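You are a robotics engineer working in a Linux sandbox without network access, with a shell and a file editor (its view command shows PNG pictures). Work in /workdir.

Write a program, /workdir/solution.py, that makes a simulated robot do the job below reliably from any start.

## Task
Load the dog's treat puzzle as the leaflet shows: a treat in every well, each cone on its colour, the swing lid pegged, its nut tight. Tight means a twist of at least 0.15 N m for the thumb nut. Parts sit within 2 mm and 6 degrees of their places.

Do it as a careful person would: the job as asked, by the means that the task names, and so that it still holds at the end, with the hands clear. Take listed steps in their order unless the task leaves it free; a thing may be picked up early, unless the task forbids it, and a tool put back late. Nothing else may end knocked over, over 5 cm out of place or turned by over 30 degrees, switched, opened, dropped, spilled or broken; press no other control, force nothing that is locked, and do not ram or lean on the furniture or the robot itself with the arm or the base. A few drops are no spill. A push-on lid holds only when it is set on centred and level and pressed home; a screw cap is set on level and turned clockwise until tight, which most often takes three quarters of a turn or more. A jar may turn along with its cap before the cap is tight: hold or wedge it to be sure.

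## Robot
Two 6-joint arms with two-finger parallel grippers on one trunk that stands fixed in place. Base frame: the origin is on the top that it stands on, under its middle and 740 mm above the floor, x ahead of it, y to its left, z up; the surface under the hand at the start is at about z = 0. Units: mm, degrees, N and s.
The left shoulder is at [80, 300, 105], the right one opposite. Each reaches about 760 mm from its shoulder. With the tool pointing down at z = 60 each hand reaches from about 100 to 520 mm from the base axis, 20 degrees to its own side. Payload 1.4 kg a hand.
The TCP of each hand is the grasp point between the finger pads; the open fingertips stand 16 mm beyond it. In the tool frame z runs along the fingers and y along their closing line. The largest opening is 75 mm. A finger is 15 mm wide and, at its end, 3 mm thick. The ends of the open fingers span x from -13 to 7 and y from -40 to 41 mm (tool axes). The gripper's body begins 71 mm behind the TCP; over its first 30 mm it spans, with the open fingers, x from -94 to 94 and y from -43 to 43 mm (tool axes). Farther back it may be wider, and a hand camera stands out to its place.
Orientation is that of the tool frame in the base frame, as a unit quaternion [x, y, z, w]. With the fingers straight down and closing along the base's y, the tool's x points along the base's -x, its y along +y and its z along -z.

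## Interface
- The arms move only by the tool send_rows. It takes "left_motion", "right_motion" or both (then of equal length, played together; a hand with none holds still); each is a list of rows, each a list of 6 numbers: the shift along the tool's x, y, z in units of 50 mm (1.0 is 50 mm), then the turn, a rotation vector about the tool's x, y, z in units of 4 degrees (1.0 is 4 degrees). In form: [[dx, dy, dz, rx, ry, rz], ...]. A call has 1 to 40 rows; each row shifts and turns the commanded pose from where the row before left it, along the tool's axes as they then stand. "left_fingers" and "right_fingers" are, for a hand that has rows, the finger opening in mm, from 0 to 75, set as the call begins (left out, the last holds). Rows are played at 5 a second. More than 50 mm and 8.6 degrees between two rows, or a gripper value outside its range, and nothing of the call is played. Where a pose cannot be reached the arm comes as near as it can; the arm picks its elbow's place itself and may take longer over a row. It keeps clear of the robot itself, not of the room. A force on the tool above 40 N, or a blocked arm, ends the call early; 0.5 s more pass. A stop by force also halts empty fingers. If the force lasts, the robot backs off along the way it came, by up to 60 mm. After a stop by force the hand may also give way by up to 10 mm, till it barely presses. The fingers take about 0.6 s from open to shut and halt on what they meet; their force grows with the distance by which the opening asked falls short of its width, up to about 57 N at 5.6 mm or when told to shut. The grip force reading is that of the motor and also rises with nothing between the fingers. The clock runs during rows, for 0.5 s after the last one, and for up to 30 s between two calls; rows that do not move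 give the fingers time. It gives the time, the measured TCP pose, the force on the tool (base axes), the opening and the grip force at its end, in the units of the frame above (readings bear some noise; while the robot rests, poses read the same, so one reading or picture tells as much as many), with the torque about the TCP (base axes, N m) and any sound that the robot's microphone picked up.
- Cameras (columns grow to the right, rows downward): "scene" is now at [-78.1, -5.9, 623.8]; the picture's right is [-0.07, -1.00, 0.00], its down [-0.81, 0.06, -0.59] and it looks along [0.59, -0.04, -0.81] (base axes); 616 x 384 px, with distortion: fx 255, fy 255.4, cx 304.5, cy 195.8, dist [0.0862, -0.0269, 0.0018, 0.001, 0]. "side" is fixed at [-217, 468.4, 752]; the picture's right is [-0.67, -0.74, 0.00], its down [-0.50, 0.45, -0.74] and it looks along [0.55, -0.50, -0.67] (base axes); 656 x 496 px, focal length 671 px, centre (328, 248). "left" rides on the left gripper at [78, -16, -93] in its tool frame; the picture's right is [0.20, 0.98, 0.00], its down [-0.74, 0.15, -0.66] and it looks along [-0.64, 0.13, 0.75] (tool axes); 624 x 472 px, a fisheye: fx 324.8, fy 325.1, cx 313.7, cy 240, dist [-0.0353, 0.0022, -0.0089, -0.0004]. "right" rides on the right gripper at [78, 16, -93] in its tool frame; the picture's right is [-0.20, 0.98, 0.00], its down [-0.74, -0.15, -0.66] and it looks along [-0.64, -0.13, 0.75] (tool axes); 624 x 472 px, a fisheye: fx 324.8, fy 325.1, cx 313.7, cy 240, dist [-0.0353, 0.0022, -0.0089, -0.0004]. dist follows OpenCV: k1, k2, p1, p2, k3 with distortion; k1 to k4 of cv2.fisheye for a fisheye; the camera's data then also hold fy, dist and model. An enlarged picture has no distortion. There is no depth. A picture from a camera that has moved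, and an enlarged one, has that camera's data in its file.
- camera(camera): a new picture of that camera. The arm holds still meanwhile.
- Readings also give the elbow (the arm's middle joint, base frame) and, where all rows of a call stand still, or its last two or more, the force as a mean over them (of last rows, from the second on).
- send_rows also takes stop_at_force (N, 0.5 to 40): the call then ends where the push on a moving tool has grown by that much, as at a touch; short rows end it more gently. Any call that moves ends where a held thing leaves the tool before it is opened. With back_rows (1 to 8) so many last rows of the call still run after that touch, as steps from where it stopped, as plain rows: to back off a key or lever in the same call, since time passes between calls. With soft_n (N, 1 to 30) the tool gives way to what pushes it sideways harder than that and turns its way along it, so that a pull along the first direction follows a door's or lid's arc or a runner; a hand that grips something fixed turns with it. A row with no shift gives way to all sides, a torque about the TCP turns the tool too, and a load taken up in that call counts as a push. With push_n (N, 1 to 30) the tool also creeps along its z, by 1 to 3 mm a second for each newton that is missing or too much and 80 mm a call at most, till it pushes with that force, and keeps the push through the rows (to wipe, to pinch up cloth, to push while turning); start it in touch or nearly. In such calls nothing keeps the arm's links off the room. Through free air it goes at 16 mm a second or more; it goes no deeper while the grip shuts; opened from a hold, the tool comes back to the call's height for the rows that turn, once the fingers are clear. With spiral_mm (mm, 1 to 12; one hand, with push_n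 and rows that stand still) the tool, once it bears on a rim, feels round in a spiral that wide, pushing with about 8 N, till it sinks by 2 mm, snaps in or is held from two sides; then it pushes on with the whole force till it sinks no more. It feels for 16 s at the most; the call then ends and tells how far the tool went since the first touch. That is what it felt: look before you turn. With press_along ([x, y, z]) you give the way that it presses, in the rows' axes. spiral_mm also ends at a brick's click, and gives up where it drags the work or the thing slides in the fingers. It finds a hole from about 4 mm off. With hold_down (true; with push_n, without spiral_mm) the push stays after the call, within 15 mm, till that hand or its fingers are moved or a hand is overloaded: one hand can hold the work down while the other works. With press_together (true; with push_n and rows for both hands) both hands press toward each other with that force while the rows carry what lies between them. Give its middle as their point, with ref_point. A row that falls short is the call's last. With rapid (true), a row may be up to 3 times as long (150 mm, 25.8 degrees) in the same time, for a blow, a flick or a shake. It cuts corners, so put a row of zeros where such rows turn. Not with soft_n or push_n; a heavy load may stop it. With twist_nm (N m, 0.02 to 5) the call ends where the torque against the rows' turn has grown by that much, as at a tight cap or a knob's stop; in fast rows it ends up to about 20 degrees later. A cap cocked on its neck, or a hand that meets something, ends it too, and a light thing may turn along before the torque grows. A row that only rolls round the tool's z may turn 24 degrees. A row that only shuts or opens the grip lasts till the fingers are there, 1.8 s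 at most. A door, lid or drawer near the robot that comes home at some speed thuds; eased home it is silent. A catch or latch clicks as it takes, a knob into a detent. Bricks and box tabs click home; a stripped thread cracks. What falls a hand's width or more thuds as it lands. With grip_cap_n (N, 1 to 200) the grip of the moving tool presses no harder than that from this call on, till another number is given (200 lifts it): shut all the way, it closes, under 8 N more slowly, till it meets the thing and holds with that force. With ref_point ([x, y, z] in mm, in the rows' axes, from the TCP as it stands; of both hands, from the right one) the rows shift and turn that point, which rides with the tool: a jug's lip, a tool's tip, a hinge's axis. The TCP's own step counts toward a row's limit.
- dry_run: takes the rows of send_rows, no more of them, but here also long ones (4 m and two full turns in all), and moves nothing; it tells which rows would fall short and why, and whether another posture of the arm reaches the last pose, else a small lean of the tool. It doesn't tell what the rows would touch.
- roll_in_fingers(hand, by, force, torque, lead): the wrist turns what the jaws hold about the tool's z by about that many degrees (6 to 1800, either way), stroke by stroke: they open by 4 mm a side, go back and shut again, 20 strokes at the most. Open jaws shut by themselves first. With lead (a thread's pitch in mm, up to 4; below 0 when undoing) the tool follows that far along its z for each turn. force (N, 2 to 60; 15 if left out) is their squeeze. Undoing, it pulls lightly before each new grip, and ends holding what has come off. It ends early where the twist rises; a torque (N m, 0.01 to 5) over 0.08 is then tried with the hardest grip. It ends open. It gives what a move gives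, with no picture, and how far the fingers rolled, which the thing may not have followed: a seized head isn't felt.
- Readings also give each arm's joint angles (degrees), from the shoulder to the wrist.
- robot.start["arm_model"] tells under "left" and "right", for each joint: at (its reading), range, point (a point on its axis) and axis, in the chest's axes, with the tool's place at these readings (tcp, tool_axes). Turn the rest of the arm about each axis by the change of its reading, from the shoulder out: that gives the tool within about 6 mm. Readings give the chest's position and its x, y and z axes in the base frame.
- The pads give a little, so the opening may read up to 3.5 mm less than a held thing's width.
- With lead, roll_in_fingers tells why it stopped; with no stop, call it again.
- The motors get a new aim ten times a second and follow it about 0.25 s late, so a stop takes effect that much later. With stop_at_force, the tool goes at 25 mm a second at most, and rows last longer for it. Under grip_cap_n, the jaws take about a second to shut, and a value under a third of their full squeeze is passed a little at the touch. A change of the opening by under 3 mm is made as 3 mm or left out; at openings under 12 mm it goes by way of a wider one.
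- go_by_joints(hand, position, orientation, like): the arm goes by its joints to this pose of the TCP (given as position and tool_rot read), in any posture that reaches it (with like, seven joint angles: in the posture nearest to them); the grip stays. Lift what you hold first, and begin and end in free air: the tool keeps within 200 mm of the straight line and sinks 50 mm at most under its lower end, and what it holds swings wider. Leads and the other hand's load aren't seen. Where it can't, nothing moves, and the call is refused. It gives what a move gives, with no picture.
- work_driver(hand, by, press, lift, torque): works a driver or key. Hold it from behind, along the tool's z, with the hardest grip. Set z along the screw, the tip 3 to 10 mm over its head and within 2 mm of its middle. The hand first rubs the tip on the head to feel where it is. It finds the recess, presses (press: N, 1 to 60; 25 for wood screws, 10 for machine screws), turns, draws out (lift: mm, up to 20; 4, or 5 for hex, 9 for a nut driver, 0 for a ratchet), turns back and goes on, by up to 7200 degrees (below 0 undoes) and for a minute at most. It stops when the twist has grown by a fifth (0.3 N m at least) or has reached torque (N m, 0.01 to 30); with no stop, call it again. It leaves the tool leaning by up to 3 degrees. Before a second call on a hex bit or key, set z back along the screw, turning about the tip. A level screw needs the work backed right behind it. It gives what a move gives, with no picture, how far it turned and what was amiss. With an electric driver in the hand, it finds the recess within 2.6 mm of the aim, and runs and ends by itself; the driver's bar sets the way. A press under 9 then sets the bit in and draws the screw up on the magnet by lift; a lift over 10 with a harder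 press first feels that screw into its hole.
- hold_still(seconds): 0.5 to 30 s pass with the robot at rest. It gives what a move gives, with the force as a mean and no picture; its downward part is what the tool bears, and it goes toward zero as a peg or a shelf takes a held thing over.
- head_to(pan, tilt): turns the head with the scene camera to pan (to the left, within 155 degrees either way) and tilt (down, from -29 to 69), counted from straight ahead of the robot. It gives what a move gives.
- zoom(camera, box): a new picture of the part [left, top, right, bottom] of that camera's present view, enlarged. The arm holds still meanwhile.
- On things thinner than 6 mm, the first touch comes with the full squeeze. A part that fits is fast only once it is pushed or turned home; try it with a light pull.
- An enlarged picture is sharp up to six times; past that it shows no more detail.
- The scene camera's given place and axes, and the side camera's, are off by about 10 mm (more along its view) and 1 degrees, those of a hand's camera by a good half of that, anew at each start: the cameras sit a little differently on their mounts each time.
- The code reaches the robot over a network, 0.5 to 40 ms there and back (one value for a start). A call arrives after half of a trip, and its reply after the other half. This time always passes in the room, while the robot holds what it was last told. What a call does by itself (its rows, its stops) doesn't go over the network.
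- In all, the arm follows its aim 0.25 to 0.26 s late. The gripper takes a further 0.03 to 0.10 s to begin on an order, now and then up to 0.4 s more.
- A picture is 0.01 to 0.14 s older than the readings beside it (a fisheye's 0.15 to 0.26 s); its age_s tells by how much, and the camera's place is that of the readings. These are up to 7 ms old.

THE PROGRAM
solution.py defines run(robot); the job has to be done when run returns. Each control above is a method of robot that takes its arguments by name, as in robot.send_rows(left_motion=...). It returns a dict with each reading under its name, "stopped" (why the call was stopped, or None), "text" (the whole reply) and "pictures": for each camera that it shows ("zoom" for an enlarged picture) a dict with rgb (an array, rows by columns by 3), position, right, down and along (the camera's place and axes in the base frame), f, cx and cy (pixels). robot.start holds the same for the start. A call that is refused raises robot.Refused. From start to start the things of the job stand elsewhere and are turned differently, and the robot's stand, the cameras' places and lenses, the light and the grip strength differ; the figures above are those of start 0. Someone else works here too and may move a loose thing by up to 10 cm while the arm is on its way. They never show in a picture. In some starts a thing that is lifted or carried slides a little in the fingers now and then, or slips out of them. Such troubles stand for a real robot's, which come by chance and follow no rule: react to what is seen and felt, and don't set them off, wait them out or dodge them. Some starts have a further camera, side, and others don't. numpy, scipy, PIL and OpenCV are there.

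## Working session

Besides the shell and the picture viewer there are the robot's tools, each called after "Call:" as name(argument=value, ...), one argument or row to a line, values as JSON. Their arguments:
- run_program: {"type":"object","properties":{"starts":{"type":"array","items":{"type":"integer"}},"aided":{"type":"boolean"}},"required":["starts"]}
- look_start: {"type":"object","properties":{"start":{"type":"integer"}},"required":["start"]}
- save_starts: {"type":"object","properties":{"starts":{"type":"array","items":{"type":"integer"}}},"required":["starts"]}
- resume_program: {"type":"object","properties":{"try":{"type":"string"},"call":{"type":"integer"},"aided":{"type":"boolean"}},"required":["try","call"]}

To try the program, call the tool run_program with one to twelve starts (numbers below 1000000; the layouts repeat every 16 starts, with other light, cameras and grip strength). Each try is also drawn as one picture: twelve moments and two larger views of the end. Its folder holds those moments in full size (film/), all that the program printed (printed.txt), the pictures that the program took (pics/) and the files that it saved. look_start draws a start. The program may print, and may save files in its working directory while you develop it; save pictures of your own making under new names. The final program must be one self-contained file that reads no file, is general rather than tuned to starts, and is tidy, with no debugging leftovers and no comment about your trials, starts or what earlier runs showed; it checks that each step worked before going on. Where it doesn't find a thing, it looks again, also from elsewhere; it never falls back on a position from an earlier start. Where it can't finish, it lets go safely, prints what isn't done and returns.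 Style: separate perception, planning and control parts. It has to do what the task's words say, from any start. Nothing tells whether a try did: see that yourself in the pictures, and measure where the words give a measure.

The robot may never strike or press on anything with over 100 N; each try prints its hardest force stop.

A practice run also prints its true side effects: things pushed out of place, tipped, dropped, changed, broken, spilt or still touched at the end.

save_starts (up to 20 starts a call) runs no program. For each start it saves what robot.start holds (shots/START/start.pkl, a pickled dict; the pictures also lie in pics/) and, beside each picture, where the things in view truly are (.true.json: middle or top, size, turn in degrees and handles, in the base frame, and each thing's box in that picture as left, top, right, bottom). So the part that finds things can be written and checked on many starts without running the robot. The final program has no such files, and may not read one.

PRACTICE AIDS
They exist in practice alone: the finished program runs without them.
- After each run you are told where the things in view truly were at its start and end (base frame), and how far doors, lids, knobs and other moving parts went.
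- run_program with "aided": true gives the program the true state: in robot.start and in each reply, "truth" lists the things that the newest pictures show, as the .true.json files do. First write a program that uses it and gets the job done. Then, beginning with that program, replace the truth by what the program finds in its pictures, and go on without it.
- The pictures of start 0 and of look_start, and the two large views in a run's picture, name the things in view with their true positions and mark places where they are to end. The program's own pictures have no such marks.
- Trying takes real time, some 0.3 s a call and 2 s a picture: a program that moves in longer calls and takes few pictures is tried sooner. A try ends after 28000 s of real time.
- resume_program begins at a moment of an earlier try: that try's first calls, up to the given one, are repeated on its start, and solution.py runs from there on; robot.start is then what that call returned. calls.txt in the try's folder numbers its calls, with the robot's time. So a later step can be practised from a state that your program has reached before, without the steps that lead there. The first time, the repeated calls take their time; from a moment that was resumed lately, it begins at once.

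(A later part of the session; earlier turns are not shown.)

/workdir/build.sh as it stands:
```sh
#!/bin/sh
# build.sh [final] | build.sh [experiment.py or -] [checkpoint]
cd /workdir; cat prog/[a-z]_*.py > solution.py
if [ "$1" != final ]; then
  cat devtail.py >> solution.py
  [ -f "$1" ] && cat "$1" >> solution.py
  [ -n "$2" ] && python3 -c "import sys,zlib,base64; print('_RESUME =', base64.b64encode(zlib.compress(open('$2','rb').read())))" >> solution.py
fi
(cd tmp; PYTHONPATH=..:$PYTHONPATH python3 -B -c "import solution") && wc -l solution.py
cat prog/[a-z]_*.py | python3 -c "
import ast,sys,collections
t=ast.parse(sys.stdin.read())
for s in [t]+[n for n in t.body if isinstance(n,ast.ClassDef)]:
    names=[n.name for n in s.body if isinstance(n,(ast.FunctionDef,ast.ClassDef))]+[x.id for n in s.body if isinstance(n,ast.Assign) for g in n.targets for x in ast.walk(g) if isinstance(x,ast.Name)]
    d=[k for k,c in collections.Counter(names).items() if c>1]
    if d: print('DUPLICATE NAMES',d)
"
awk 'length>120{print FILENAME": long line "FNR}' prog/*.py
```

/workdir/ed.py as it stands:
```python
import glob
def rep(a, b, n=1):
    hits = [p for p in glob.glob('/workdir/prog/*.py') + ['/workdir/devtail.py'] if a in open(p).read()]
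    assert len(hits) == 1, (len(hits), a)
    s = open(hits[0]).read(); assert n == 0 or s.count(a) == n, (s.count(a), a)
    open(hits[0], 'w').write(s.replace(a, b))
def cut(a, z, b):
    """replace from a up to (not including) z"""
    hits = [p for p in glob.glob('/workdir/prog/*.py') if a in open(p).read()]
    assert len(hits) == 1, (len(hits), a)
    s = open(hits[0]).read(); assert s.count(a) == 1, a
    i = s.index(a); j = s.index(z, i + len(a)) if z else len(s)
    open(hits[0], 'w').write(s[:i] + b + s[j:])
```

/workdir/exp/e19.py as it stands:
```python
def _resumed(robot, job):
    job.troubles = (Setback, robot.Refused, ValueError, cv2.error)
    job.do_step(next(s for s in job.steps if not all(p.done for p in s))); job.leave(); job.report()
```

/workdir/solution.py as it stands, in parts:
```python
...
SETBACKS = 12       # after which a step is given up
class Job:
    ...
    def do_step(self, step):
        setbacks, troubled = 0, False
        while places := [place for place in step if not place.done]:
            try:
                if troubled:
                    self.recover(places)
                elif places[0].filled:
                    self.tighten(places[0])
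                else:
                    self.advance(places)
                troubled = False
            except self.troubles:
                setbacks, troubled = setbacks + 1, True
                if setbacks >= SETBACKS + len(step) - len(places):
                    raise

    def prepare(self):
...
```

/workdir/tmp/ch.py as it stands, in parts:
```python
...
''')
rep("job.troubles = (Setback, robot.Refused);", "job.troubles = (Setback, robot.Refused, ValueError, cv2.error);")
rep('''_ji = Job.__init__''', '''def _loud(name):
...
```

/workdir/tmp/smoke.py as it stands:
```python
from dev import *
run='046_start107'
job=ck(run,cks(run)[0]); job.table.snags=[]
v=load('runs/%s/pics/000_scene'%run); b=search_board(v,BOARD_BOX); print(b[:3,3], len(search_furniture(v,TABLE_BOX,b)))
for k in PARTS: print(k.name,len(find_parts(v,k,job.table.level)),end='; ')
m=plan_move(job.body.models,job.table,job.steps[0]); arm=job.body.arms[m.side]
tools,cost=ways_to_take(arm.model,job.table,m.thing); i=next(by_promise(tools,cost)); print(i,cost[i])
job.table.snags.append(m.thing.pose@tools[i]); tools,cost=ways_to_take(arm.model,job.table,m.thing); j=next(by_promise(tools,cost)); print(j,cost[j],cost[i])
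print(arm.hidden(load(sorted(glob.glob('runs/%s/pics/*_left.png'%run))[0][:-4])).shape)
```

```bash
cd /workdir; sed -i 's/job.troubles = (Setback, robot.Refused)$/job.troubles = (Setback, robot.Refused, ValueError, cv2.error)/' exp/e19.py; ./build.sh exp/e19.py runs/056_start152/ck_189.pkl; sed -n 188,191p runs/056_start152/calls.txt
```

```text
2128 solution.py
188 287.3 s camera
189 287.4 s zoom
190 301.5 s send_rows
191 301.6 s camera
```

Call:
resume_program(
  try="056_start152",
  call=189,
)

```text
start 152: the program ran to its end; ended at 357 s after 49 calls; force stops 0; side effects: none; picture: runs/057_start152/film.png
truly, at the start (base frame, mm): puzzle board middle [239.0, -91.0, 33.0], turned -162.0 degrees; round dog treat middle [291.0, 235.0, 12.0], turned 11.0 degrees; round dog treat middle [78.0, 159.0, 8.0], turned 65.0 degrees; round dog treat middle [9.0, 224.0, 8.0], turned -172.0 degrees; round dog treat middle [433.0, 192.0, 8.0], turned -158.0 degrees; round dog treat middle [288.0, 195.0, 12.0], turned -90.0 degrees; red hiding cone middle [385.0, 306.0, 24.0], turned 71.0 degrees; yellow hiding cone middle [355.0, 199.0, 24.0], turned -158.0 degrees; green hiding cone middle [246.0, 148.0, 24.0], turned 90.0 degrees; swing lid middle [360.0, -355.0, 10.0], turned -90.0 degrees; spacer ring middle [290.0, -275.0, 9.0], turned -90.0 degrees; locking peg middle [255.0, -375.0, 25.0], turned -90.0 degrees; locking peg middle [255.0, -437.0, 25.0], turned -90.0 degrees; thumb nut middle [200.0, -334.0, 15.0], turned 99.0 degrees; treat puzzle parts tray middle [300.0, 235.0, 6.0], turned -90.0 degrees; treat puzzle parts tray middle [300.0, -355.0, 9.0], turned -90.0 degrees
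truly, at the end (base frame, mm): puzzle board middle [239.0, -91.0, 33.0], turned -162.0 degrees; round dog treat middle [298.0, -29.0, 17.0], turned -93.0 degrees; round dog treat middle [155.0, -75.0, 17.0], turned 34.0 degrees; round dog treat middle [295.0, -110.0, 17.0], turned 45.0 degrees; round dog treat middle [204.0, -141.0, 17.0], turned -125.0 degrees; round dog treat middle [226.0, -52.0, 17.0], turned -132.0 degrees; red hiding cone middle [385.0, 306.0, 24.0], turned 71.0 degrees; yellow hiding cone middle [355.0, 199.0, 24.0], turned -159.0 degrees; green hiding cone middle [246.0, 148.0, 24.0], turned 90.0 degrees; swing lid middle [360.0, -355.0, 10.0], turned -90.0 degrees; spacer ring middle [290.0, -275.0, 9.0], turned -90.0 degrees; locking peg middle [255.0, -375.0, 25.0], turned -90.0 degrees; locking peg middle [255.0, -437.0, 25.0], turned -90.0 degrees; thumb nut middle [200.0, -334.0, 15.0], turned 99.0 degrees; teal t-shirt middle [134.0, 546.0, 46.0], its own corners (two of the hem, then the upper outer ends) [[91.0, 448.0, 2.0], [110.0, 480.0, 1.0], [174.0, 450.0, 30.0], [159.0, 450.0, 4.0]], the middle of its top edge [155.0, 605.0, 79.0], 13% lying open; treat puzzle parts tray middle [300.0, -355.0, 9.0], turned -90.0 degrees
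Not done: swing lid not in its place, peg not in its place, peg not in its place, spacer not in its place, thumb nut not in its place, red cone not in its place, yellow cone not in its place, green cone not in its place.
```

```bash
cd /workdir; PYTHONPATH=.:$PYTHONPATH python3 - <<'E'
from ed import *
rep('''            except self.troubles:
                setbacks, troubled = setbacks + 1, True
                if setbacks >= SETBACKS + len(step) - len(places):
                    raise
''','''            except self.troubles as trouble:
                setbacks, troubled = setbacks + 1, True
                if setbacks >= SETBACKS + len(step) - len(places):
                    raise
                print(f"Looking again: {trouble}.")
''')
E
./build.sh final; PYTHONPATH=.:$PYTHONPATH python3 tmp/smoke.py; grep -n "open(\|pickle\|truth\|print(" solution.py; for n in 83 138 92 95 151 168 139 141 150 128 113 137; do ls -d runs/*_start$n shots/$n 2>/dev/null; done; cp solution.py tmp/final_candidate.py; md5sum solution.py
```

```text
2022 solution.py
[267.5  -5.   32. ] 2
treat 1; swing lid 1; peg 2; spacer 3; thumb nut 1; red cone 3; yellow cone 1; green cone 2; (np.int64(0), np.int64(36), np.int64(21)) 0.05273749901788148
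(np.int64(0), np.int64(36), np.int64(17)) 0.1370400331059048 8.052737499017882
(472, 624)
1978:                print(f"Looking again: {trouble}.")
2010:        print("Not done: " + ", ".join(undone) + "." if undone else "The puzzle is loaded.")
2019:        print(f"Giving up: {trouble}.")
74a04b19378ad53dda292184f9cf49b5  solution.py
```

Call:
run_program(
  starts=[83,138,92,95,151,168,139,141,150,128,113,137],
)

```text
start 83: the program ran to its end; ended at 1161 s after 700 calls; force stops 0; side effects: none; picture: runs/058_start83/film.png
truly, at the start (base frame, mm): puzzle board middle [370.0, 92.0, 33.0], turned -90.0 degrees; round dog treat middle [314.0, 455.0, 12.0], turned 101.0 degrees; round dog treat middle [175.0, 371.0, 8.0], turned 159.0 degrees; round dog treat middle [215.0, 431.0, 8.0], turned 146.0 degrees; round dog treat middle [318.0, 394.0, 12.0], turned 158.0 degrees; round dog treat middle [344.0, 327.0, 12.0], turned 167.0 degrees; red hiding cone middle [389.0, 493.0, 24.0], turned 4.0 degrees; yellow hiding cone middle [395.0, 423.0, 24.0], turned -128.0 degrees; green hiding cone middle [445.0, 290.0, 24.0], turned -13.0 degrees; swing lid middle [414.0, -181.0, 10.0], turned -89.0 degrees; spacer ring middle [343.0, -103.0, 9.0], turned -89.0 degrees; locking peg middle [310.0, -203.0, 25.0], turned -89.0 degrees; locking peg middle [311.0, -265.0, 25.0], turned -89.0 degrees; thumb nut middle [202.0, -60.0, 11.0], turned -51.0 degrees; treat puzzle parts tray middle [354.0, -182.0, 9.0], turned -89.0 degrees; teal t-shirt middle [184.0, 696.0, 46.0], its own corners (two of the hem, then the upper outer ends) [[141.0, 598.0, 2.0], [160.0, 630.0, 1.0], [224.0, 600.0, 30.0], [209.0, 600.0, 4.0]], the middle of its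 top edge [205.0, 755.0, 79.0], 13% lying open
truly, at the end (base frame, mm): puzzle board middle [370.0, 92.0, 33.0], turned -90.0 degrees; round dog treat middle [329.0, 167.0, 17.0], turned 37.0 degrees; round dog treat middle [405.0, 142.0, 17.0], turned -11.0 degrees; round dog treat middle [406.0, 45.0, 17.0], turned 6.0 degrees; round dog treat middle [330.0, 18.0, 17.0], turned 142.0 degrees; round dog treat middle [329.0, 92.0, 17.0], turned 146.0 degrees; red hiding cone middle [329.0, 167.0, 45.0], turned -40.0 degrees; yellow hiding cone middle [330.0, 92.0, 45.0], turned -153.0 degrees; green hiding cone middle [330.0, 17.0, 45.0], turned -37.0 degrees; swing lid middle [405.0, 93.0, 38.0], turned -90.0 degrees; spacer ring middle [405.0, 93.0, 48.0], turned -42.0 degrees; locking peg middle [406.0, 182.0, 40.0], turned -90.0 degrees; locking peg middle [406.0, 3.0, 40.0], turned -38.0 degrees; thumb nut middle [406.0, 93.0, 63.0], turned -139.0 degrees; teal t-shirt middle [184.0, 696.0, 46.0], its own corners (two of the hem, then the upper outer ends) [[141.0, 598.0, 2.0], [160.0, 630.0, 1.0], [224.0, 600.0, 30.0], [209.0, 600.0, 4.0]], the middle of its top edge [205.0, 755.0, 79.0], 13% lying open; treat puzzle parts tray middle [350.0, 385.0, 6.0], turned -90.0 degrees
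Looking again: the green cone is not where it was seen.
The puzzle is loaded.

start 138: the program ran to its end; ended at 1137 s after 682 calls; force stops 0; side effects: none; picture: runs/058_start138/film.png
truly, at the start (base frame, mm): puzzle board middle [354.0, 47.0, 33.0], turned -172.0 degrees; round dog treat middle [259.0, 490.0, 12.0], turned -156.0 degrees; round dog treat middle [182.0, 404.0, 8.0], turned -118.0 degrees; round dog treat middle [265.0, 394.0, 12.0], turned -117.0 degrees; round dog treat middle [306.0, 471.0, 12.0], turned 50.0 degrees; round dog treat middle [485.0, 416.0, 8.0], turned -56.0 degrees; red hiding cone middle [445.0, 483.0, 24.0], turned -173.0 degrees; yellow hiding cone middle [342.0, 290.0, 24.0], turned -19.0 degrees; green hiding cone middle [428.0, 277.0, 24.0], turned 64.0 degrees; swing lid middle [421.0, -210.0, 10.0], turned -95.0 degrees; spacer ring middle [359.0, -124.0, 9.0], turned -95.0 degrees; locking peg middle [315.0, -220.0, 25.0], turned -95.0 degrees; locking peg middle [310.0, -282.0, 25.0], turned -95.0 degrees; thumb nut middle [117.0, -120.0, 11.0], turned -165.0 degrees; treat puzzle parts tray middle [362.0, -205.0, 9.0], turned -95.0 degrees; teal t-shirt middle [184.0, 696.0, 46.0], its own corners (two of the hem, then the upper outer ends) [[141.0, 598.0, 2.0], [160.0, 630.0, 1.0], [224.0, 600.0, 30.0], [209.0, 600.0, 4.0]], the middle of its top edge [205.0, 755.0, 79.0], 13% lying open
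truly, at the end (base frame, mm): puzzle board middle [312.0, 81.0, 33.0], turned -173.0 degrees; round dog treat middle [269.0, 38.0, 17.0], turned 157.0 degrees; round dog treat middle [232.0, 111.0, 17.0], turned 114.0 degrees; round dog treat middle [381.0, 130.0, 17.0], turned 141.0 degrees; round dog treat middle [307.0, 120.0, 17.0], turned -52.0 degrees; round dog treat middle [364.0, 50.0, 17.0], turned -6.0 degrees; red hiding cone middle [382.0, 130.0, 45.0], turned 87.0 degrees; yellow hiding cone middle [306.0, 121.0, 45.0], turned -123.0 degrees; green hiding cone middle [232.0, 111.0, 45.0], turned -3.0 degrees; swing lid middle [316.0, 45.0, 38.0], turned -173.0 degrees; spacer ring middle [317.0, 45.0, 48.0], turned 26.0 degrees; locking peg middle [406.0, 57.0, 40.0], turned -58.0 degrees; locking peg middle [228.0, 33.0, 40.0], turned 3.0 degrees; thumb nut middle [317.0, 45.0, 63.0], turned -132.0 degrees; teal t-shirt middle [184.0, 696.0, 46.0], its own corners (two of the hem, then the upper outer ends) [[141.0, 598.0, 2.0], [160.0, 630.0, 1.0], [224.0, 600.0, 30.0], [209.0, 600.0, 4.0]], the middle of its top edge [205.0, 755.0, 79.0], 13% lying open; treat puzzle parts tray middle [350.0, 385.0, 6.0], turned -90.0 degrees
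The puzzle is loaded.

start 92: the program ran to its end; ended at 1303 s after 804 calls; force stops 0; side effects: none; picture: runs/058_start92/film.png
truly, at the start (base frame, mm): puzzle board middle [357.0, 187.0, 33.0], turned 68.0 degrees; round dog treat middle [268.0, 593.0, 12.0], turned 22.0 degrees; round dog treat middle [94.0, 488.0, 8.0], turned 155.0 degrees; round dog treat middle [255.0, 383.0, 12.0], turned 45.0 degrees; round dog treat middle [330.0, 569.0, 12.0], turned 139.0 degrees; round dog treat middle [335.0, 485.0, 12.0], turned -167.0 degrees; red hiding cone middle [407.0, 568.0, 24.0], turned -89.0 degrees; yellow hiding cone middle [318.0, 400.0, 24.0], turned -19.0 degrees; green hiding cone middle [394.0, 394.0, 24.0], turned -99.0 degrees; swing lid middle [410.0, -105.0, 10.0], turned -90.0 degrees; spacer ring middle [340.0, -25.0, 9.0], turned -90.0 degrees; locking peg middle [305.0, -125.0, 25.0], turned -90.0 degrees; locking peg middle [305.0, -187.0, 25.0], turned -90.0 degrees; thumb nut middle [253.0, -73.0, 15.0], turned 13.0 degrees; treat puzzle parts tray middle [347.0, 486.0, 6.0], turned -89.0 degrees; treat puzzle parts tray middle [350.0, -105.0, 9.0], turned -90.0 degrees
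truly, at the end (base frame, mm): puzzle board middle [357.0, 187.0, 33.0], turned 69.0 degrees; round dog treat middle [367.0, 102.0, 17.0], turned -85.0 degrees; round dog treat middle [306.0, 156.0, 17.0], turned 53.0 degrees; round dog treat middle [340.0, 244.0, 17.0], turned 5.0 degrees; round dog treat middle [421.0, 241.0, 17.0], turned 77.0 degrees; round dog treat middle [394.0, 172.0, 17.0], turned 138.0 degrees; red hiding cone middle [367.0, 102.0, 45.0], turned -40.0 degrees; yellow hiding cone middle [394.0, 172.0, 45.0], turned -73.0 degrees; green hiding cone middle [422.0, 242.0, 45.0], turned -178.0 degrees; swing lid middle [323.0, 199.0, 38.0], turned -111.0 degrees; spacer ring middle [323.0, 199.0, 48.0], turned 25.0 degrees; locking peg middle [356.0, 283.0, 40.0], turned -33.0 degrees; locking peg middle [290.0, 115.0, 40.0], turned 65.0 degrees; thumb nut middle [324.0, 200.0, 63.0], turned -25.0 degrees; treat puzzle parts tray middle [347.0, 486.0, 6.0], turned -89.0 degrees; teal t-shirt middle [184.0, 796.0, 46.0], its own corners (two of the hem, then the upper outer ends) [[141.0, 698.0, 2.0], [160.0, 730.0, 1.0], [224.0, 700.0, 30.0], [209.0, 700.0, 4.0]], the middle of its top edge [205.0, 855.0, 79.0], 13% lying open
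Looking again: the right arm has no way to bring the peg to its place.
The puzzle is loaded.

start 95: the program ran to its end; ended at 1124 s after 663 calls; force stops 0; side effects: none; picture: runs/058_start95/film.png
truly, at the start (base frame, mm): puzzle board middle [305.0, 11.0, 33.0], turned 93.0 degrees; round dog treat middle [353.0, 340.0, 12.0], turned -176.0 degrees; round dog treat middle [126.0, 350.0, 8.0], turned 57.0 degrees; round dog treat middle [133.0, 249.0, 8.0], turned 159.0 degrees; round dog treat middle [339.0, 395.0, 12.0], turned 65.0 degrees; round dog treat middle [365.0, 276.0, 12.0], turned -70.0 degrees; red hiding cone middle [426.0, 387.0, 24.0], turned -81.0 degrees; yellow hiding cone middle [426.0, 301.0, 24.0], turned -110.0 degrees; green hiding cone middle [451.0, 209.0, 24.0], turned 37.0 degrees; swing lid middle [419.0, -296.0, 10.0], turned -89.0 degrees; spacer ring middle [348.0, -217.0, 9.0], turned -89.0 degrees; locking peg middle [314.0, -318.0, 25.0], turned -89.0 degrees; locking peg middle [316.0, -380.0, 25.0], turned -89.0 degrees; thumb nut middle [171.0, -217.0, 11.0], turned 32.0 degrees; treat puzzle parts tray middle [359.0, 285.0, 6.0], turned -88.0 degrees; treat puzzle parts tray middle [359.0, -297.0, 9.0], turned -89.0 degrees
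truly, at the end (base frame, mm): puzzle board middle [305.0, 11.0, 33.0], turned 93.0 degrees; round dog treat middle [266.0, 57.0, 17.0], turned 134.0 degrees; round dog treat middle [348.0, -62.0, 17.0], turned -178.0 degrees; round dog treat middle [270.0, -38.0, 17.0], turned -40.0 degrees; round dog treat middle [341.0, 88.0, 17.0], turned -113.0 degrees; red hiding cone middle [348.0, -63.0, 45.0], turned -99.0 degrees; yellow hiding cone middle [345.0, 13.0, 45.0], turned -93.0 degrees; green hiding cone middle [341.0, 88.0, 45.0], turned -44.0 degrees; swing lid middle [268.0, 9.0, 38.0], turned -87.0 degrees; spacer ring middle [269.0, 10.0, 48.0], turned -73.0 degrees; locking peg middle [264.0, 99.0, 40.0], turned -131.0 degrees; locking peg middle [273.0, -81.0, 40.0], turned -25.0 degrees; thumb nut middle [269.0, 9.0, 63.0], turned -48.0 degrees; teal t-shirt middle [184.0, 596.0, 46.0], its own corners (two of the hem, then the upper outer ends) [[141.0, 498.0, 2.0], [160.0, 530.0, 1.0], [224.0, 500.0, 30.0], [209.0, 500.0, 4.0]], the middle of its top edge [205.0, 655.0, 79.0], 13% lying open; treat puzzle parts tray middle [359.0, -297.0, 9.0], turned -89.0 degrees; treat puzzle parts tray middle [359.0, 285.0, 6.0], turned -88.0 degrees
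The puzzle is loaded.

start 151: the program ran to its end; ended at 1314 s after 711 calls; force stops 0; side effects: none; picture: runs/058_start151/film.png
truly, at the start (base frame, mm): puzzle board middle [297.0, -55.0, 33.0], turned 7.0 degrees; round dog treat middle [275.0, 365.0, 12.0], turned -90.0 degrees; round dog treat middle [272.0, 142.0, 8.0], turned -140.0 degrees; round dog treat middle [224.0, 141.0, 8.0], turned -61.0 degrees; round dog treat middle [320.0, 179.0, 12.0], turned -55.0 degrees; round dog treat middle [453.0, 351.0, 12.0], turned -57.0 degrees; red hiding cone middle [334.0, 351.0, 24.0], turned 140.0 degrees; yellow hiding cone middle [432.0, 282.0, 24.0], turned 76.0 degrees; green hiding cone middle [446.0, 189.0, 24.0], turned -129.0 degrees; swing lid middle [410.0, -305.0, 10.0], turned -90.0 degrees; spacer ring middle [340.0, -225.0, 9.0], turned -90.0 degrees; locking peg middle [305.0, -325.0, 25.0], turned -90.0 degrees; locking peg middle [305.0, -387.0, 25.0], turned -90.0 degrees; thumb nut middle [142.0, -218.0, 11.0], turned -105.0 degrees; treat puzzle parts tray middle [350.0, 285.0, 6.0], turned -90.0 degrees; treat puzzle parts tray middle [350.0, -305.0, 9.0], turned -90.0 degrees
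truly, at the end (base frame, mm): puzzle board middle [297.0, -55.0, 33.0], turned 7.0 degrees; round dog treat middle [245.0, -24.0, 17.0], turned -161.0 degrees; round dog treat middle [376.0, -88.0, 17.0], turned -134.0 degrees; round dog treat middle [341.0, -14.0, 17.0], turned -60.0 degrees; round dog treat middle [227.0, -104.0, 17.0], turned 21.0 degrees; round dog treat middle [302.0, -94.0, 17.0], turned -155.0 degrees; red hiding cone middle [228.0, -104.0, 45.0], turned 154.0 degrees; yellow hiding cone middle [302.0, -95.0, 45.0], turned 131.0 degrees; green hiding cone middle [377.0, -85.0, 45.0], turned -99.0 degrees; swing lid middle [293.0, -19.0, 38.0], turned -173.0 degrees; spacer ring middle [293.0, -19.0, 48.0], turned -128.0 degrees; locking peg middle [382.0, -8.0, 40.0], turned 69.0 degrees; locking peg middle [204.0, -30.0, 40.0], turned -35.0 degrees; thumb nut middle [293.0, -19.0, 63.0], turned -176.0 degrees; teal t-shirt middle [184.0, 596.0, 46.0], its own corners (two of the hem, then the upper outer ends) [[141.0, 498.0, 2.0], [160.0, 530.0, 1.0], [224.0, 500.0, 30.0], [209.0, 500.0, 4.0]], the middle of its top edge [205.0, 655.0, 79.0], 13% lying open; treat puzzle parts tray middle [350.0, -305.0, 9.0], turned -90.0 degrees
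The puzzle is loaded.

start 168: the program ran to its end; ended at 992 s after 610 calls; force stops 0; side effects: none; picture: runs/058_start168/film.png
truly, at the start (base frame, mm): puzzle board middle [239.0, -91.0, 33.0], turned -162.0 degrees; round dog treat middle [291.0, 235.0, 12.0], turned 11.0 degrees; round dog treat middle [78.0, 159.0, 8.0], turned 65.0 degrees; round dog treat middle [9.0, 224.0, 8.0], turned -172.0 degrees; round dog treat middle [433.0, 192.0, 8.0], turned -158.0 degrees; round dog treat middle [288.0, 195.0, 12.0], turned -90.0 degrees; red hiding cone middle [385.0, 306.0, 24.0], turned 71.0 degrees; yellow hiding cone middle [355.0, 199.0, 24.0], turned -158.0 degrees; green hiding cone middle [246.0, 148.0, 24.0], turned 90.0 degrees; swing lid middle [360.0, -355.0, 10.0], turned -90.0 degrees; spacer ring middle [290.0, -275.0, 9.0], turned -90.0 degrees; locking peg middle [255.0, -375.0, 25.0], turned -90.0 degrees; locking peg middle [255.0, -437.0, 25.0], turned -90.0 degrees; thumb nut middle [200.0, -334.0, 15.0], turned 99.0 degrees; treat puzzle parts tray middle [300.0, 235.0, 6.0], turned -90.0 degrees; treat puzzle parts tray middle [300.0, -355.0, 9.0], turned -90.0 degrees
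truly, at the end (base frame, mm): puzzle board middle [239.0, -91.0, 33.0], turned -162.0 degrees; round dog treat middle [298.0, -30.0, 17.0], turned -77.0 degrees; round dog treat middle [155.0, -75.0, 17.0], turned 33.0 degrees; round dog treat middle [295.0, -111.0, 17.0], turned 36.0 degrees; round dog treat middle [204.0, -140.0, 17.0], turned -126.0 degrees; red hiding cone middle [298.0, -30.0, 45.0], turned -63.0 degrees; yellow hiding cone middle [226.0, -53.0, 45.0], turned 135.0 degrees; green hiding cone middle [155.0, -76.0, 45.0], turned 100.0 degrees; swing lid middle [250.0, -125.0, 38.0], turned 18.0 degrees; spacer ring middle [250.0, -126.0, 48.0], turned -42.0 degrees; locking peg middle [335.0, -99.0, 40.0], turned 6.0 degrees; locking peg middle [164.0, -153.0, 40.0], turned -8.0 degrees; thumb nut middle [250.0, -125.0, 63.0], turned -167.0 degrees; teal t-shirt middle [134.0, 546.0, 46.0], its own corners (two of the hem, then the upper outer ends) [[91.0, 448.0, 2.0], [110.0, 480.0, 1.0], [174.0, 450.0, 30.0], [159.0, 450.0, 4.0]], the middle of its top edge [155.0, 605.0, 79.0], 13% lying open; treat puzzle parts tray middle [300.0, -355.0, 9.0], turned -90.0 degrees; treat puzzle parts tray middle [300.0, 235.0, 6.0], turned -90.0 degrees
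The puzzle is loaded.

start 139: the program ran to its end; ended at 1008 s after 616 calls; force stops 0; side effects: none; picture: runs/058_start139/film.png
truly, at the start (base frame, mm): puzzle board middle [271.0, -5.0, 33.0], turned 78.0 degrees; round dog treat middle [300.0, 221.0, 12.0], turned 151.0 degrees; round dog treat middle [141.0, 333.0, 8.0], turned -135.0 degrees; round dog treat middle [113.0, 205.0, 8.0], turned -94.0 degrees; round dog treat middle [448.0, 394.0, 12.0], turned 53.0 degrees; round dog treat middle [349.0, 228.0, 12.0], turned 81.0 degrees; red hiding cone middle [364.0, 394.0, 24.0], turned 30.0 degrees; yellow hiding cone middle [412.0, 285.0, 24.0], turned -90.0 degrees; green hiding cone middle [440.0, 225.0, 24.0], turned -80.0 degrees; swing lid middle [412.0, -314.0, 10.0], turned -93.0 degrees; spacer ring middle [347.0, -230.0, 9.0], turned -93.0 degrees; locking peg middle [306.0, -328.0, 25.0], turned -93.0 degrees; locking peg middle [302.0, -390.0, 25.0], turned -93.0 degrees; thumb nut middle [183.0, -248.0, 11.0], turned -168.0 degrees; treat puzzle parts tray middle [350.0, 285.0, 6.0], turned -90.0 degrees; treat puzzle parts tray middle [352.0, -311.0, 9.0], turned -93.0 degrees
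truly, at the end (base frame, mm): puzzle board middle [271.0, -5.0, 33.0], turned 78.0 degrees; round dog treat middle [325.0, 60.0, 17.0], turned 125.0 degrees; round dog treat middle [310.0, -13.0, 17.0], turned 38.0 degrees; round dog treat middle [295.0, -86.0, 17.0], turned 131.0 degrees; round dog treat middle [225.0, -45.0, 17.0], turned -96.0 degrees; round dog treat middle [244.0, 50.0, 17.0], turned 37.0 degrees; red hiding cone middle [296.0, -87.0, 45.0], turned -4.0 degrees; yellow hiding cone middle [310.0, -13.0, 45.0], turned -85.0 degrees; green hiding cone middle [325.0, 59.0, 45.0], turned -114.0 degrees; swing lid middle [236.0, 2.0, 38.0], turned -102.0 degrees; spacer ring middle [236.0, 2.0, 48.0], turned -59.0 degrees; locking peg middle [217.0, -86.0, 40.0], turned -26.0 degrees; locking peg middle [254.0, 90.0, 40.0], turned -111.0 degrees; thumb nut middle [236.0, 2.0, 63.0], turned 164.0 degrees; teal t-shirt middle [184.0, 596.0, 46.0], its own corners (two of the hem, then the upper outer ends) [[141.0, 498.0, 2.0], [160.0, 530.0, 1.0], [224.0, 500.0, 30.0], [209.0, 500.0, 4.0]], the middle of its top edge [205.0, 655.0, 79.0], 13% lying open; treat puzzle parts tray middle [352.0, -311.0, 9.0], turned -93.0 degrees
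The puzzle is loaded.

start 141: the program ran to its end; ended at 1467 s after 827 calls; force stops 0; side effects: none; picture: runs/058_start141/film.png
truly, at the start (base frame, mm): puzzle board middle [346.0, -93.0, 33.0], turned -17.0 degrees; round dog treat middle [336.0, 176.0, 12.0], turned 2.0 degrees; round dog treat middle [264.0, 134.0, 12.0], turned 77.0 degrees; round dog treat middle [167.0, 89.0, 8.0], turned 18.0 degrees; round dog treat middle [342.0, 235.0, 12.0], turned -159.0 degrees; round dog treat middle [379.0, 142.0, 12.0], turned 136.0 degrees; red hiding cone middle [368.0, 337.0, 24.0], turned -113.0 degrees; yellow hiding cone middle [421.0, 222.0, 24.0], turned -56.0 degrees; green hiding cone middle [438.0, 154.0, 24.0], turned -10.0 degrees; swing lid middle [422.0, -355.0, 10.0], turned -92.0 degrees; spacer ring middle [355.0, -273.0, 9.0], turned -92.0 degrees; locking peg middle [317.0, -372.0, 25.0], turned -92.0 degrees; locking peg middle [315.0, -434.0, 25.0], turned -92.0 degrees; thumb nut middle [147.0, -270.0, 11.0], turned -151.0 degrees; treat puzzle parts tray middle [350.0, 235.0, 6.0], turned -90.0 degrees; treat puzzle parts tray middle [362.0, -353.0, 9.0], turned -92.0 degrees
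truly, at the end (base frame, mm): puzzle board middle [346.0, -93.0, 33.0], turned -17.0 degrees; round dog treat middle [334.0, -131.0, 17.0], turned 90.0 degrees; round dog treat middle [310.0, -44.0, 17.0], turned -5.0 degrees; round dog treat middle [262.0, -110.0, 17.0], turned -13.0 degrees; round dog treat middle [405.0, -154.0, 17.0], turned 143.0 degrees; round dog treat middle [401.0, -71.0, 17.0], turned 99.0 degrees; red hiding cone middle [262.0, -110.0, 45.0], turned -135.0 degrees; yellow hiding cone middle [335.0, -131.0, 45.0], turned -143.0 degrees; green hiding cone middle [406.0, -152.0, 45.0], turned -62.0 degrees; swing lid middle [356.0, -58.0, 38.0], turned -16.0 degrees; spacer ring middle [356.0, -58.0, 48.0], turned -138.0 degrees; locking peg middle [271.0, -32.0, 40.0], turned -61.0 degrees; locking peg middle [443.0, -84.0, 40.0], turned -133.0 degrees; thumb nut middle [356.0, -58.0, 63.0], turned -20.0 degrees; teal t-shirt middle [184.0, 546.0, 46.0], its own corners (two of the hem, then the upper outer ends) [[141.0, 448.0, 2.0], [160.0, 480.0, 1.0], [224.0, 450.0, 30.0], [209.0, 450.0, 4.0]], the middle of its top edge [205.0, 605.0, 79.0], 13% lying open; treat puzzle parts tray middle [362.0, -353.0, 9.0], turned -92.0 degrees
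Looking again: the right arm has no way to bring the thumb nut to its place.
The puzzle is loaded.

start 150: the program ran to its end; ended at 1184 s after 707 calls; force stops 0; side effects: none; picture: runs/058_start150/film.png
truly, at the start (base frame, mm): puzzle board middle [338.0, -79.0, 33.0], turned 173.0 degrees; round dog treat middle [258.0, 350.0, 12.0], turned 137.0 degrees; round dog treat middle [267.0, 218.0, 12.0], turned -128.0 degrees; round dog treat middle [172.0, 82.0, 8.0], turned -90.0 degrees; round dog treat middle [299.0, 267.0, 12.0], turned -82.0 degrees; round dog treat middle [317.0, 187.0, 12.0], turned 78.0 degrees; red hiding cone middle [373.0, 349.0, 24.0], turned -23.0 degrees; yellow hiding cone middle [421.0, 223.0, 24.0], turned -162.0 degrees; green hiding cone middle [418.0, 138.0, 24.0], turned -146.0 degrees; swing lid middle [410.0, -355.0, 10.0], turned -90.0 degrees; spacer ring middle [340.0, -275.0, 9.0], turned -90.0 degrees; locking peg middle [305.0, -375.0, 25.0], turned -90.0 degrees; locking peg middle [305.0, -437.0, 25.0], turned -90.0 degrees; thumb nut middle [138.0, -240.0, 11.0], turned -57.0 degrees; treat puzzle parts tray middle [353.0, 240.0, 6.0], turned -88.0 degrees; treat puzzle parts tray middle [350.0, -355.0, 9.0], turned -90.0 degrees
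truly, at the end (base frame, mm): puzzle board middle [339.0, -80.0, 33.0], turned 173.0 degrees; round dog treat middle [418.0, -49.0, 17.0], turned 36.0 degrees; round dog treat middle [382.0, -121.0, 17.0], turned 163.0 degrees; round dog treat middle [269.0, -31.0, 17.0], turned -116.0 degrees; round dog treat middle [343.0, -40.0, 17.0], turned -24.0 degrees; round dog treat middle [285.0, -110.0, 17.0], turned 151.0 degrees; red hiding cone middle [419.0, -50.0, 45.0], turned -37.0 degrees; yellow hiding cone middle [343.0, -39.0, 45.0], turned 62.0 degrees; green hiding cone middle [269.0, -31.0, 45.0], turned -51.0 degrees; swing lid middle [334.0, -115.0, 38.0], turned -7.0 degrees; spacer ring middle [334.0, -115.0, 48.0], turned -38.0 degrees; locking peg middle [245.0, -104.0, 40.0], turned -20.0 degrees; locking peg middle [423.0, -127.0, 40.0], turned -5.0 degrees; thumb nut middle [334.0, -115.0, 63.0], turned 33.0 degrees; teal t-shirt middle [184.0, 546.0, 46.0], its own corners (two of the hem, then the upper outer ends) [[141.0, 448.0, 2.0], [160.0, 480.0, 1.0], [224.0, 450.0, 30.0], [209.0, 450.0, 4.0]], the middle of its top edge [205.0, 605.0, 79.0], 13% lying open; treat puzzle parts tray middle [350.0, -355.0, 9.0], turned -90.0 degrees
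The puzzle is loaded.

start 128: the program ran to its end; ended at 1227 s after 720 calls; force stops 0; side effects: none; picture: runs/058_start128/film.png
truly, at the start (base frame, mm): puzzle board middle [373.0, -61.0, 33.0], turned 75.0 degrees; round dog treat middle [276.0, 318.0, 12.0], turned -85.0 degrees; round dog treat middle [176.0, 90.0, 8.0], turned 75.0 degrees; round dog treat middle [258.0, 191.0, 12.0], turned 173.0 degrees; round dog treat middle [347.0, 158.0, 12.0], turned -3.0 degrees; round dog treat middle [353.0, 327.0, 12.0], turned 6.0 degrees; red hiding cone middle [412.0, 329.0, 24.0], turned -85.0 degrees; yellow hiding cone middle [367.0, 262.0, 24.0], turned -87.0 degrees; green hiding cone middle [444.0, 267.0, 24.0], turned -180.0 degrees; swing lid middle [404.0, -368.0, 10.0], turned -96.0 degrees; spacer ring middle [343.0, -281.0, 9.0], turned -96.0 degrees; locking peg middle [297.0, -377.0, 25.0], turned -96.0 degrees; locking peg middle [290.0, -438.0, 25.0], turned -96.0 degrees; thumb nut middle [263.0, -272.0, 15.0], turned 110.0 degrees; treat puzzle parts tray middle [357.0, 244.0, 6.0], turned -85.0 degrees; treat puzzle parts tray middle [344.0, -362.0, 9.0], turned -96.0 degrees
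truly, at the end (base frame, mm): puzzle board middle [373.0, -61.0, 33.0], turned 75.0 degrees; round dog treat middle [325.0, -98.0, 17.0], turned -43.0 degrees; round dog treat middle [391.0, -145.0, 17.0], turned 31.0 degrees; round dog treat middle [410.0, -72.0, 17.0], turned 31.0 degrees; round dog treat middle [348.0, -6.0, 17.0], turned 50.0 degrees; round dog treat middle [431.0, 1.0, 17.0], turned -144.0 degrees; red hiding cone middle [392.0, -144.0, 45.0], turned 165.0 degrees; yellow hiding cone middle [411.0, -71.0, 45.0], turned 122.0 degrees; green hiding cone middle [432.0, 1.0, 45.0], turned 1.0 degrees; swing lid middle [339.0, -51.0, 38.0], turned 75.0 degrees; spacer ring middle [339.0, -51.0, 48.0], turned -91.0 degrees; locking peg middle [315.0, -138.0, 40.0], turned -49.0 degrees; locking peg middle [362.0, 36.0, 40.0], turned -122.0 degrees; thumb nut middle [338.0, -51.0, 63.0], turned 114.0 degrees; teal t-shirt middle [184.0, 546.0, 46.0], its own corners (two of the hem, then the upper outer ends) [[141.0, 448.0, 2.0], [160.0, 480.0, 1.0], [224.0, 450.0, 30.0], [209.0, 450.0, 4.0]], the middle of its top edge [205.0, 605.0, 79.0], 13% lying open; treat puzzle parts tray middle [344.0, -362.0, 9.0], turned -96.0 degrees
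The puzzle is loaded.

start 113: the program ran to its end; ended at 1702 s after 1094 calls; force stops 0; side effects: none; picture: runs/058_start113/film.png
truly, at the start (base frame, mm): puzzle board middle [381.0, 82.0, 33.0], turned -78.0 degrees; round dog treat middle [322.0, 294.0, 12.0], turned -38.0 degrees; round dog treat middle [151.0, 400.0, 8.0], turned 131.0 degrees; round dog treat middle [273.0, 345.0, 12.0], turned 125.0 degrees; round dog treat middle [279.0, 498.0, 12.0], turned 88.0 degrees; round dog treat middle [352.0, 487.0, 12.0], turned 90.0 degrees; red hiding cone middle [336.0, 366.0, 24.0], turned 128.0 degrees; yellow hiding cone middle [431.0, 393.0, 24.0], turned 112.0 degrees; green hiding cone middle [412.0, 305.0, 24.0], turned -90.0 degrees; swing lid middle [418.0, -207.0, 10.0], turned -90.0 degrees; spacer ring middle [348.0, -127.0, 9.0], turned -90.0 degrees; locking peg middle [313.0, -226.0, 25.0], turned -90.0 degrees; locking peg middle [313.0, -288.0, 25.0], turned -90.0 degrees; thumb nut middle [222.0, -210.0, 13.0], turned -130.0 degrees; treat puzzle parts tray middle [358.0, -207.0, 9.0], turned -90.0 degrees; treat puzzle parts tray middle [350.0, 385.0, 6.0], turned -90.0 degrees
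truly, at the end (base frame, mm): puzzle board middle [381.0, 82.0, 33.0], turned -78.0 degrees; round dog treat middle [325.0, 147.0, 17.0], turned -63.0 degrees; round dog treat middle [427.0, 43.0, 17.0], turned -105.0 degrees; round dog treat middle [342.0, 74.0, 17.0], turned 104.0 degrees; round dog treat middle [356.0, 0.0, 17.0], turned 32.0 degrees; round dog treat middle [405.0, 137.0, 17.0], turned -67.0 degrees; red hiding cone middle [336.0, 366.0, 24.0], turned 128.0 degrees; yellow hiding cone middle [431.0, 393.0, 24.0], turned 112.0 degrees; green hiding cone middle [412.0, 305.0, 24.0], turned -90.0 degrees; swing lid middle [415.0, 90.0, 38.0], turned -78.0 degrees; spacer ring middle [427.0, 110.0, 48.0], turned -112.0 degrees; locking peg middle [397.0, 178.0, 40.0], turned -79.0 degrees; locking peg middle [435.0, 2.0, 40.0], turned -17.0 degrees; thumb nut middle [222.0, -210.0, 13.0], turned -130.0 degrees; teal t-shirt middle [184.0, 696.0, 46.0], its own corners (two of the hem, then the upper outer ends) [[141.0, 598.0, 2.0], [160.0, 630.0, 1.0], [224.0, 600.0, 30.0], [209.0, 600.0, 4.0]], the middle of its top edge [205.0, 755.0, 79.0], 13% lying open; treat puzzle parts tray middle [350.0, 385.0, 6.0], turned -90.0 degrees
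Looking again: the spacer does not sit in its place.
Looking again: the spacer is not where it was seen.
Looking again: the spacer is not where it was seen.
Looking again: the spacer is not where it was seen.
Looking again: the spacer is not where it was seen.
Looking again: the spacer is not where it was seen.
Looking again: the spacer is not where it was seen.
Looking again: the spacer is not where it was seen.
Looking again: the spacer is not where it was seen.
Looking again: the spacer is not where it was seen.
Looking again: the spacer is not where it was seen.
Giving up: the spacer is not where it was seen.
Not done: spacer not in its place, thumb nut not in its place, red cone not in its place, yellow cone not in its place, green cone not in its place.

start 137: the program ran to its end; ended at 1186 s after 717 calls; force stops 0; side effects: none; picture: runs/058_start137/film.png
truly, at the start (base frame, mm): puzzle board middle [264.0, -82.0, 33.0], turned -14.0 degrees; round dog treat middle [303.0, 215.0, 12.0], turned 20.0 degrees; round dog treat middle [119.0, 133.0, 8.0], turned -127.0 degrees; round dog treat middle [208.0, 89.0, 8.0], turned -50.0 degrees; round dog treat middle [306.0, 349.0, 12.0], turned 139.0 degrees; round dog treat middle [278.0, 121.0, 12.0], turned -148.0 degrees; red hiding cone middle [380.0, 306.0, 24.0], turned 62.0 degrees; yellow hiding cone middle [362.0, 235.0, 24.0], turned -90.0 degrees; green hiding cone middle [362.0, 144.0, 24.0], turned -124.0 degrees; swing lid middle [349.0, -359.0, 10.0], turned -93.0 degrees; spacer ring middle [284.0, -275.0, 9.0], turned -93.0 degrees; locking peg middle [243.0, -373.0, 25.0], turned -93.0 degrees; locking peg middle [240.0, -435.0, 25.0], turned -93.0 degrees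; thumb nut middle [219.0, -268.0, 15.0], turned -145.0 degrees; treat puzzle parts tray middle [300.0, 235.0, 6.0], turned -90.0 degrees; treat puzzle parts tray middle [290.0, -356.0, 9.0], turned -93.0 degrees
truly, at the end (base frame, mm): puzzle board middle [264.0, -83.0, 33.0], turned -14.0 degrees; round dog treat middle [319.0, -59.0, 17.0], turned -112.0 degrees; round dog treat middle [226.0, -34.0, 17.0], turned -142.0 degrees; round dog treat middle [181.0, -103.0, 17.0], turned -82.0 degrees; round dog treat middle [326.0, -140.0, 17.0], turned 68.0 degrees; round dog treat middle [255.0, -121.0, 17.0], turned 134.0 degrees; red hiding cone middle [181.0, -103.0, 45.0], turned 77.0 degrees; yellow hiding cone middle [254.0, -121.0, 45.0], turned -40.0 degrees; green hiding cone middle [327.0, -140.0, 45.0], turned -173.0 degrees; swing lid middle [273.0, -48.0, 38.0], turned -15.0 degrees; spacer ring middle [272.0, -47.0, 48.0], turned -150.0 degrees; locking peg middle [185.0, -26.0, 40.0], turned -59.0 degrees; locking peg middle [360.0, -71.0, 40.0], turned 75.0 degrees; thumb nut middle [273.0, -48.0, 63.0], turned 162.0 degrees; teal t-shirt middle [134.0, 546.0, 46.0], its own corners (two of the hem, then the upper outer ends) [[91.0, 448.0, 2.0], [110.0, 480.0, 1.0], [174.0, 450.0, 30.0], [159.0, 450.0, 4.0]], the middle of its top edge [155.0, 605.0, 79.0], 13% lying open; treat puzzle parts tray middle [290.0, -356.0, 9.0], turned -93.0 degrees
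Looking again: the treat is not where it was seen.
The puzzle is loaded.
```

```bash
cd /workdir; r=runs/058_start113; awk '{printf "%s:%s ", $1, substr($NF,1,4)}' $r/calls.txt | cut -d' ' -f470-680 | fold -w 220; echo; sed -n '500p;520p;540p;560p;580p;600p;620p;640p' $r/calls.txt; ls $r/film
```

```text
470:send 471:send 472:zoom 473:came 474:dry_ 475:send 476:zoom 477:came 478:send 479:send 480:send 481:send 482:zoom 483:came 484:send 485:send 486:send 487:send 488:send 489:zoom 490:came 491:send 492:send 493:zoom 494:
came 495:send 496:send 497:send 498:send 499:send 500:send 501:send 502:send 503:send 504:send 505:came 506:zoom 507:send 508:send 509:send 510:send 511:came 512:zoom 513:came 514:zoom 515:zoom 516:zoom 517:zoom 518:zoom
 519:zoom 520:send 521:came 522:zoom 523:send 524:came 525:zoom 526:came 527:zoom 528:zoom 529:zoom 530:zoom 531:zoom 532:zoom 533:send 534:send 535:came 536:zoom 537:zoom 538:zoom 539:zoom 540:zoom 541:zoom 542:send 543
:send 544:came 545:send 546:came 547:send 548:came 549:send 550:came 551:send 552:came 553:send 554:came 555:send 556:came 557:send 558:came 559:send 560:send 561:came 562:send 563:came 564:send 565:came 566:send 567:cam
e 568:send 569:came 570:send 571:came 572:send 573:came 574:send 575:came 576:send 577:send 578:came 579:zoom 580:send 581:came 582:zoom 583:came 584:zoom 585:zoom 586:zoom 587:zoom 588:zoom 589:zoom 590:send 591:send 59
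2:came 593:zoom 594:zoom 595:zoom 596:zoom 597:zoom 598:zoom 599:send 600:send 601:came 602:send 603:came 604:send 605:came 606:send 607:came 608:send 609:came 610:send 611:came 612:send 613:came 614:send 615:came 616:se
nd 617:send 618:came 619:send 620:came 621:send 622:came 623:send 624:came 625:send 626:came 627:send 628:came 629:send 630:came 631:send 632:came 633:send 634:send 635:came 636:zoom 637:send 638:came 639:zoom 640:came 6
41:zoom 642:zoom 643:zoom 644:zoom 645:zoom 646:zoom 647:send 648:send 649:came 650:zoom 651:zoom 652:zoom 653:zoom 654:zoom 655:zoom 656:send 657:send 658:came 659:send 660:came 661:send 662:came 663:send 664:came 665:s
end 666:came 667:send 668:came 669:send 670:came 671:send 672:came 673:send 674:send 675:came 676:send 677:came 678:send 679:came 680:send

500 773.7 s send_rows
520 797.5 s send_rows
540 810.4 s zoom
560 849.1 s send_rows
580 896.6 s send_rows
600 910.2 s send_rows
620 945.0 s camera
640 990.2 s camera
00_0s.png
01_102s.png
02_337s.png
03_664s.png
04_810s.png
05_997s.png
06_1175s.png
07_1269s.png
08_1353s.png
09_1436s.png
10_1616s.png
11_1702s.png
```

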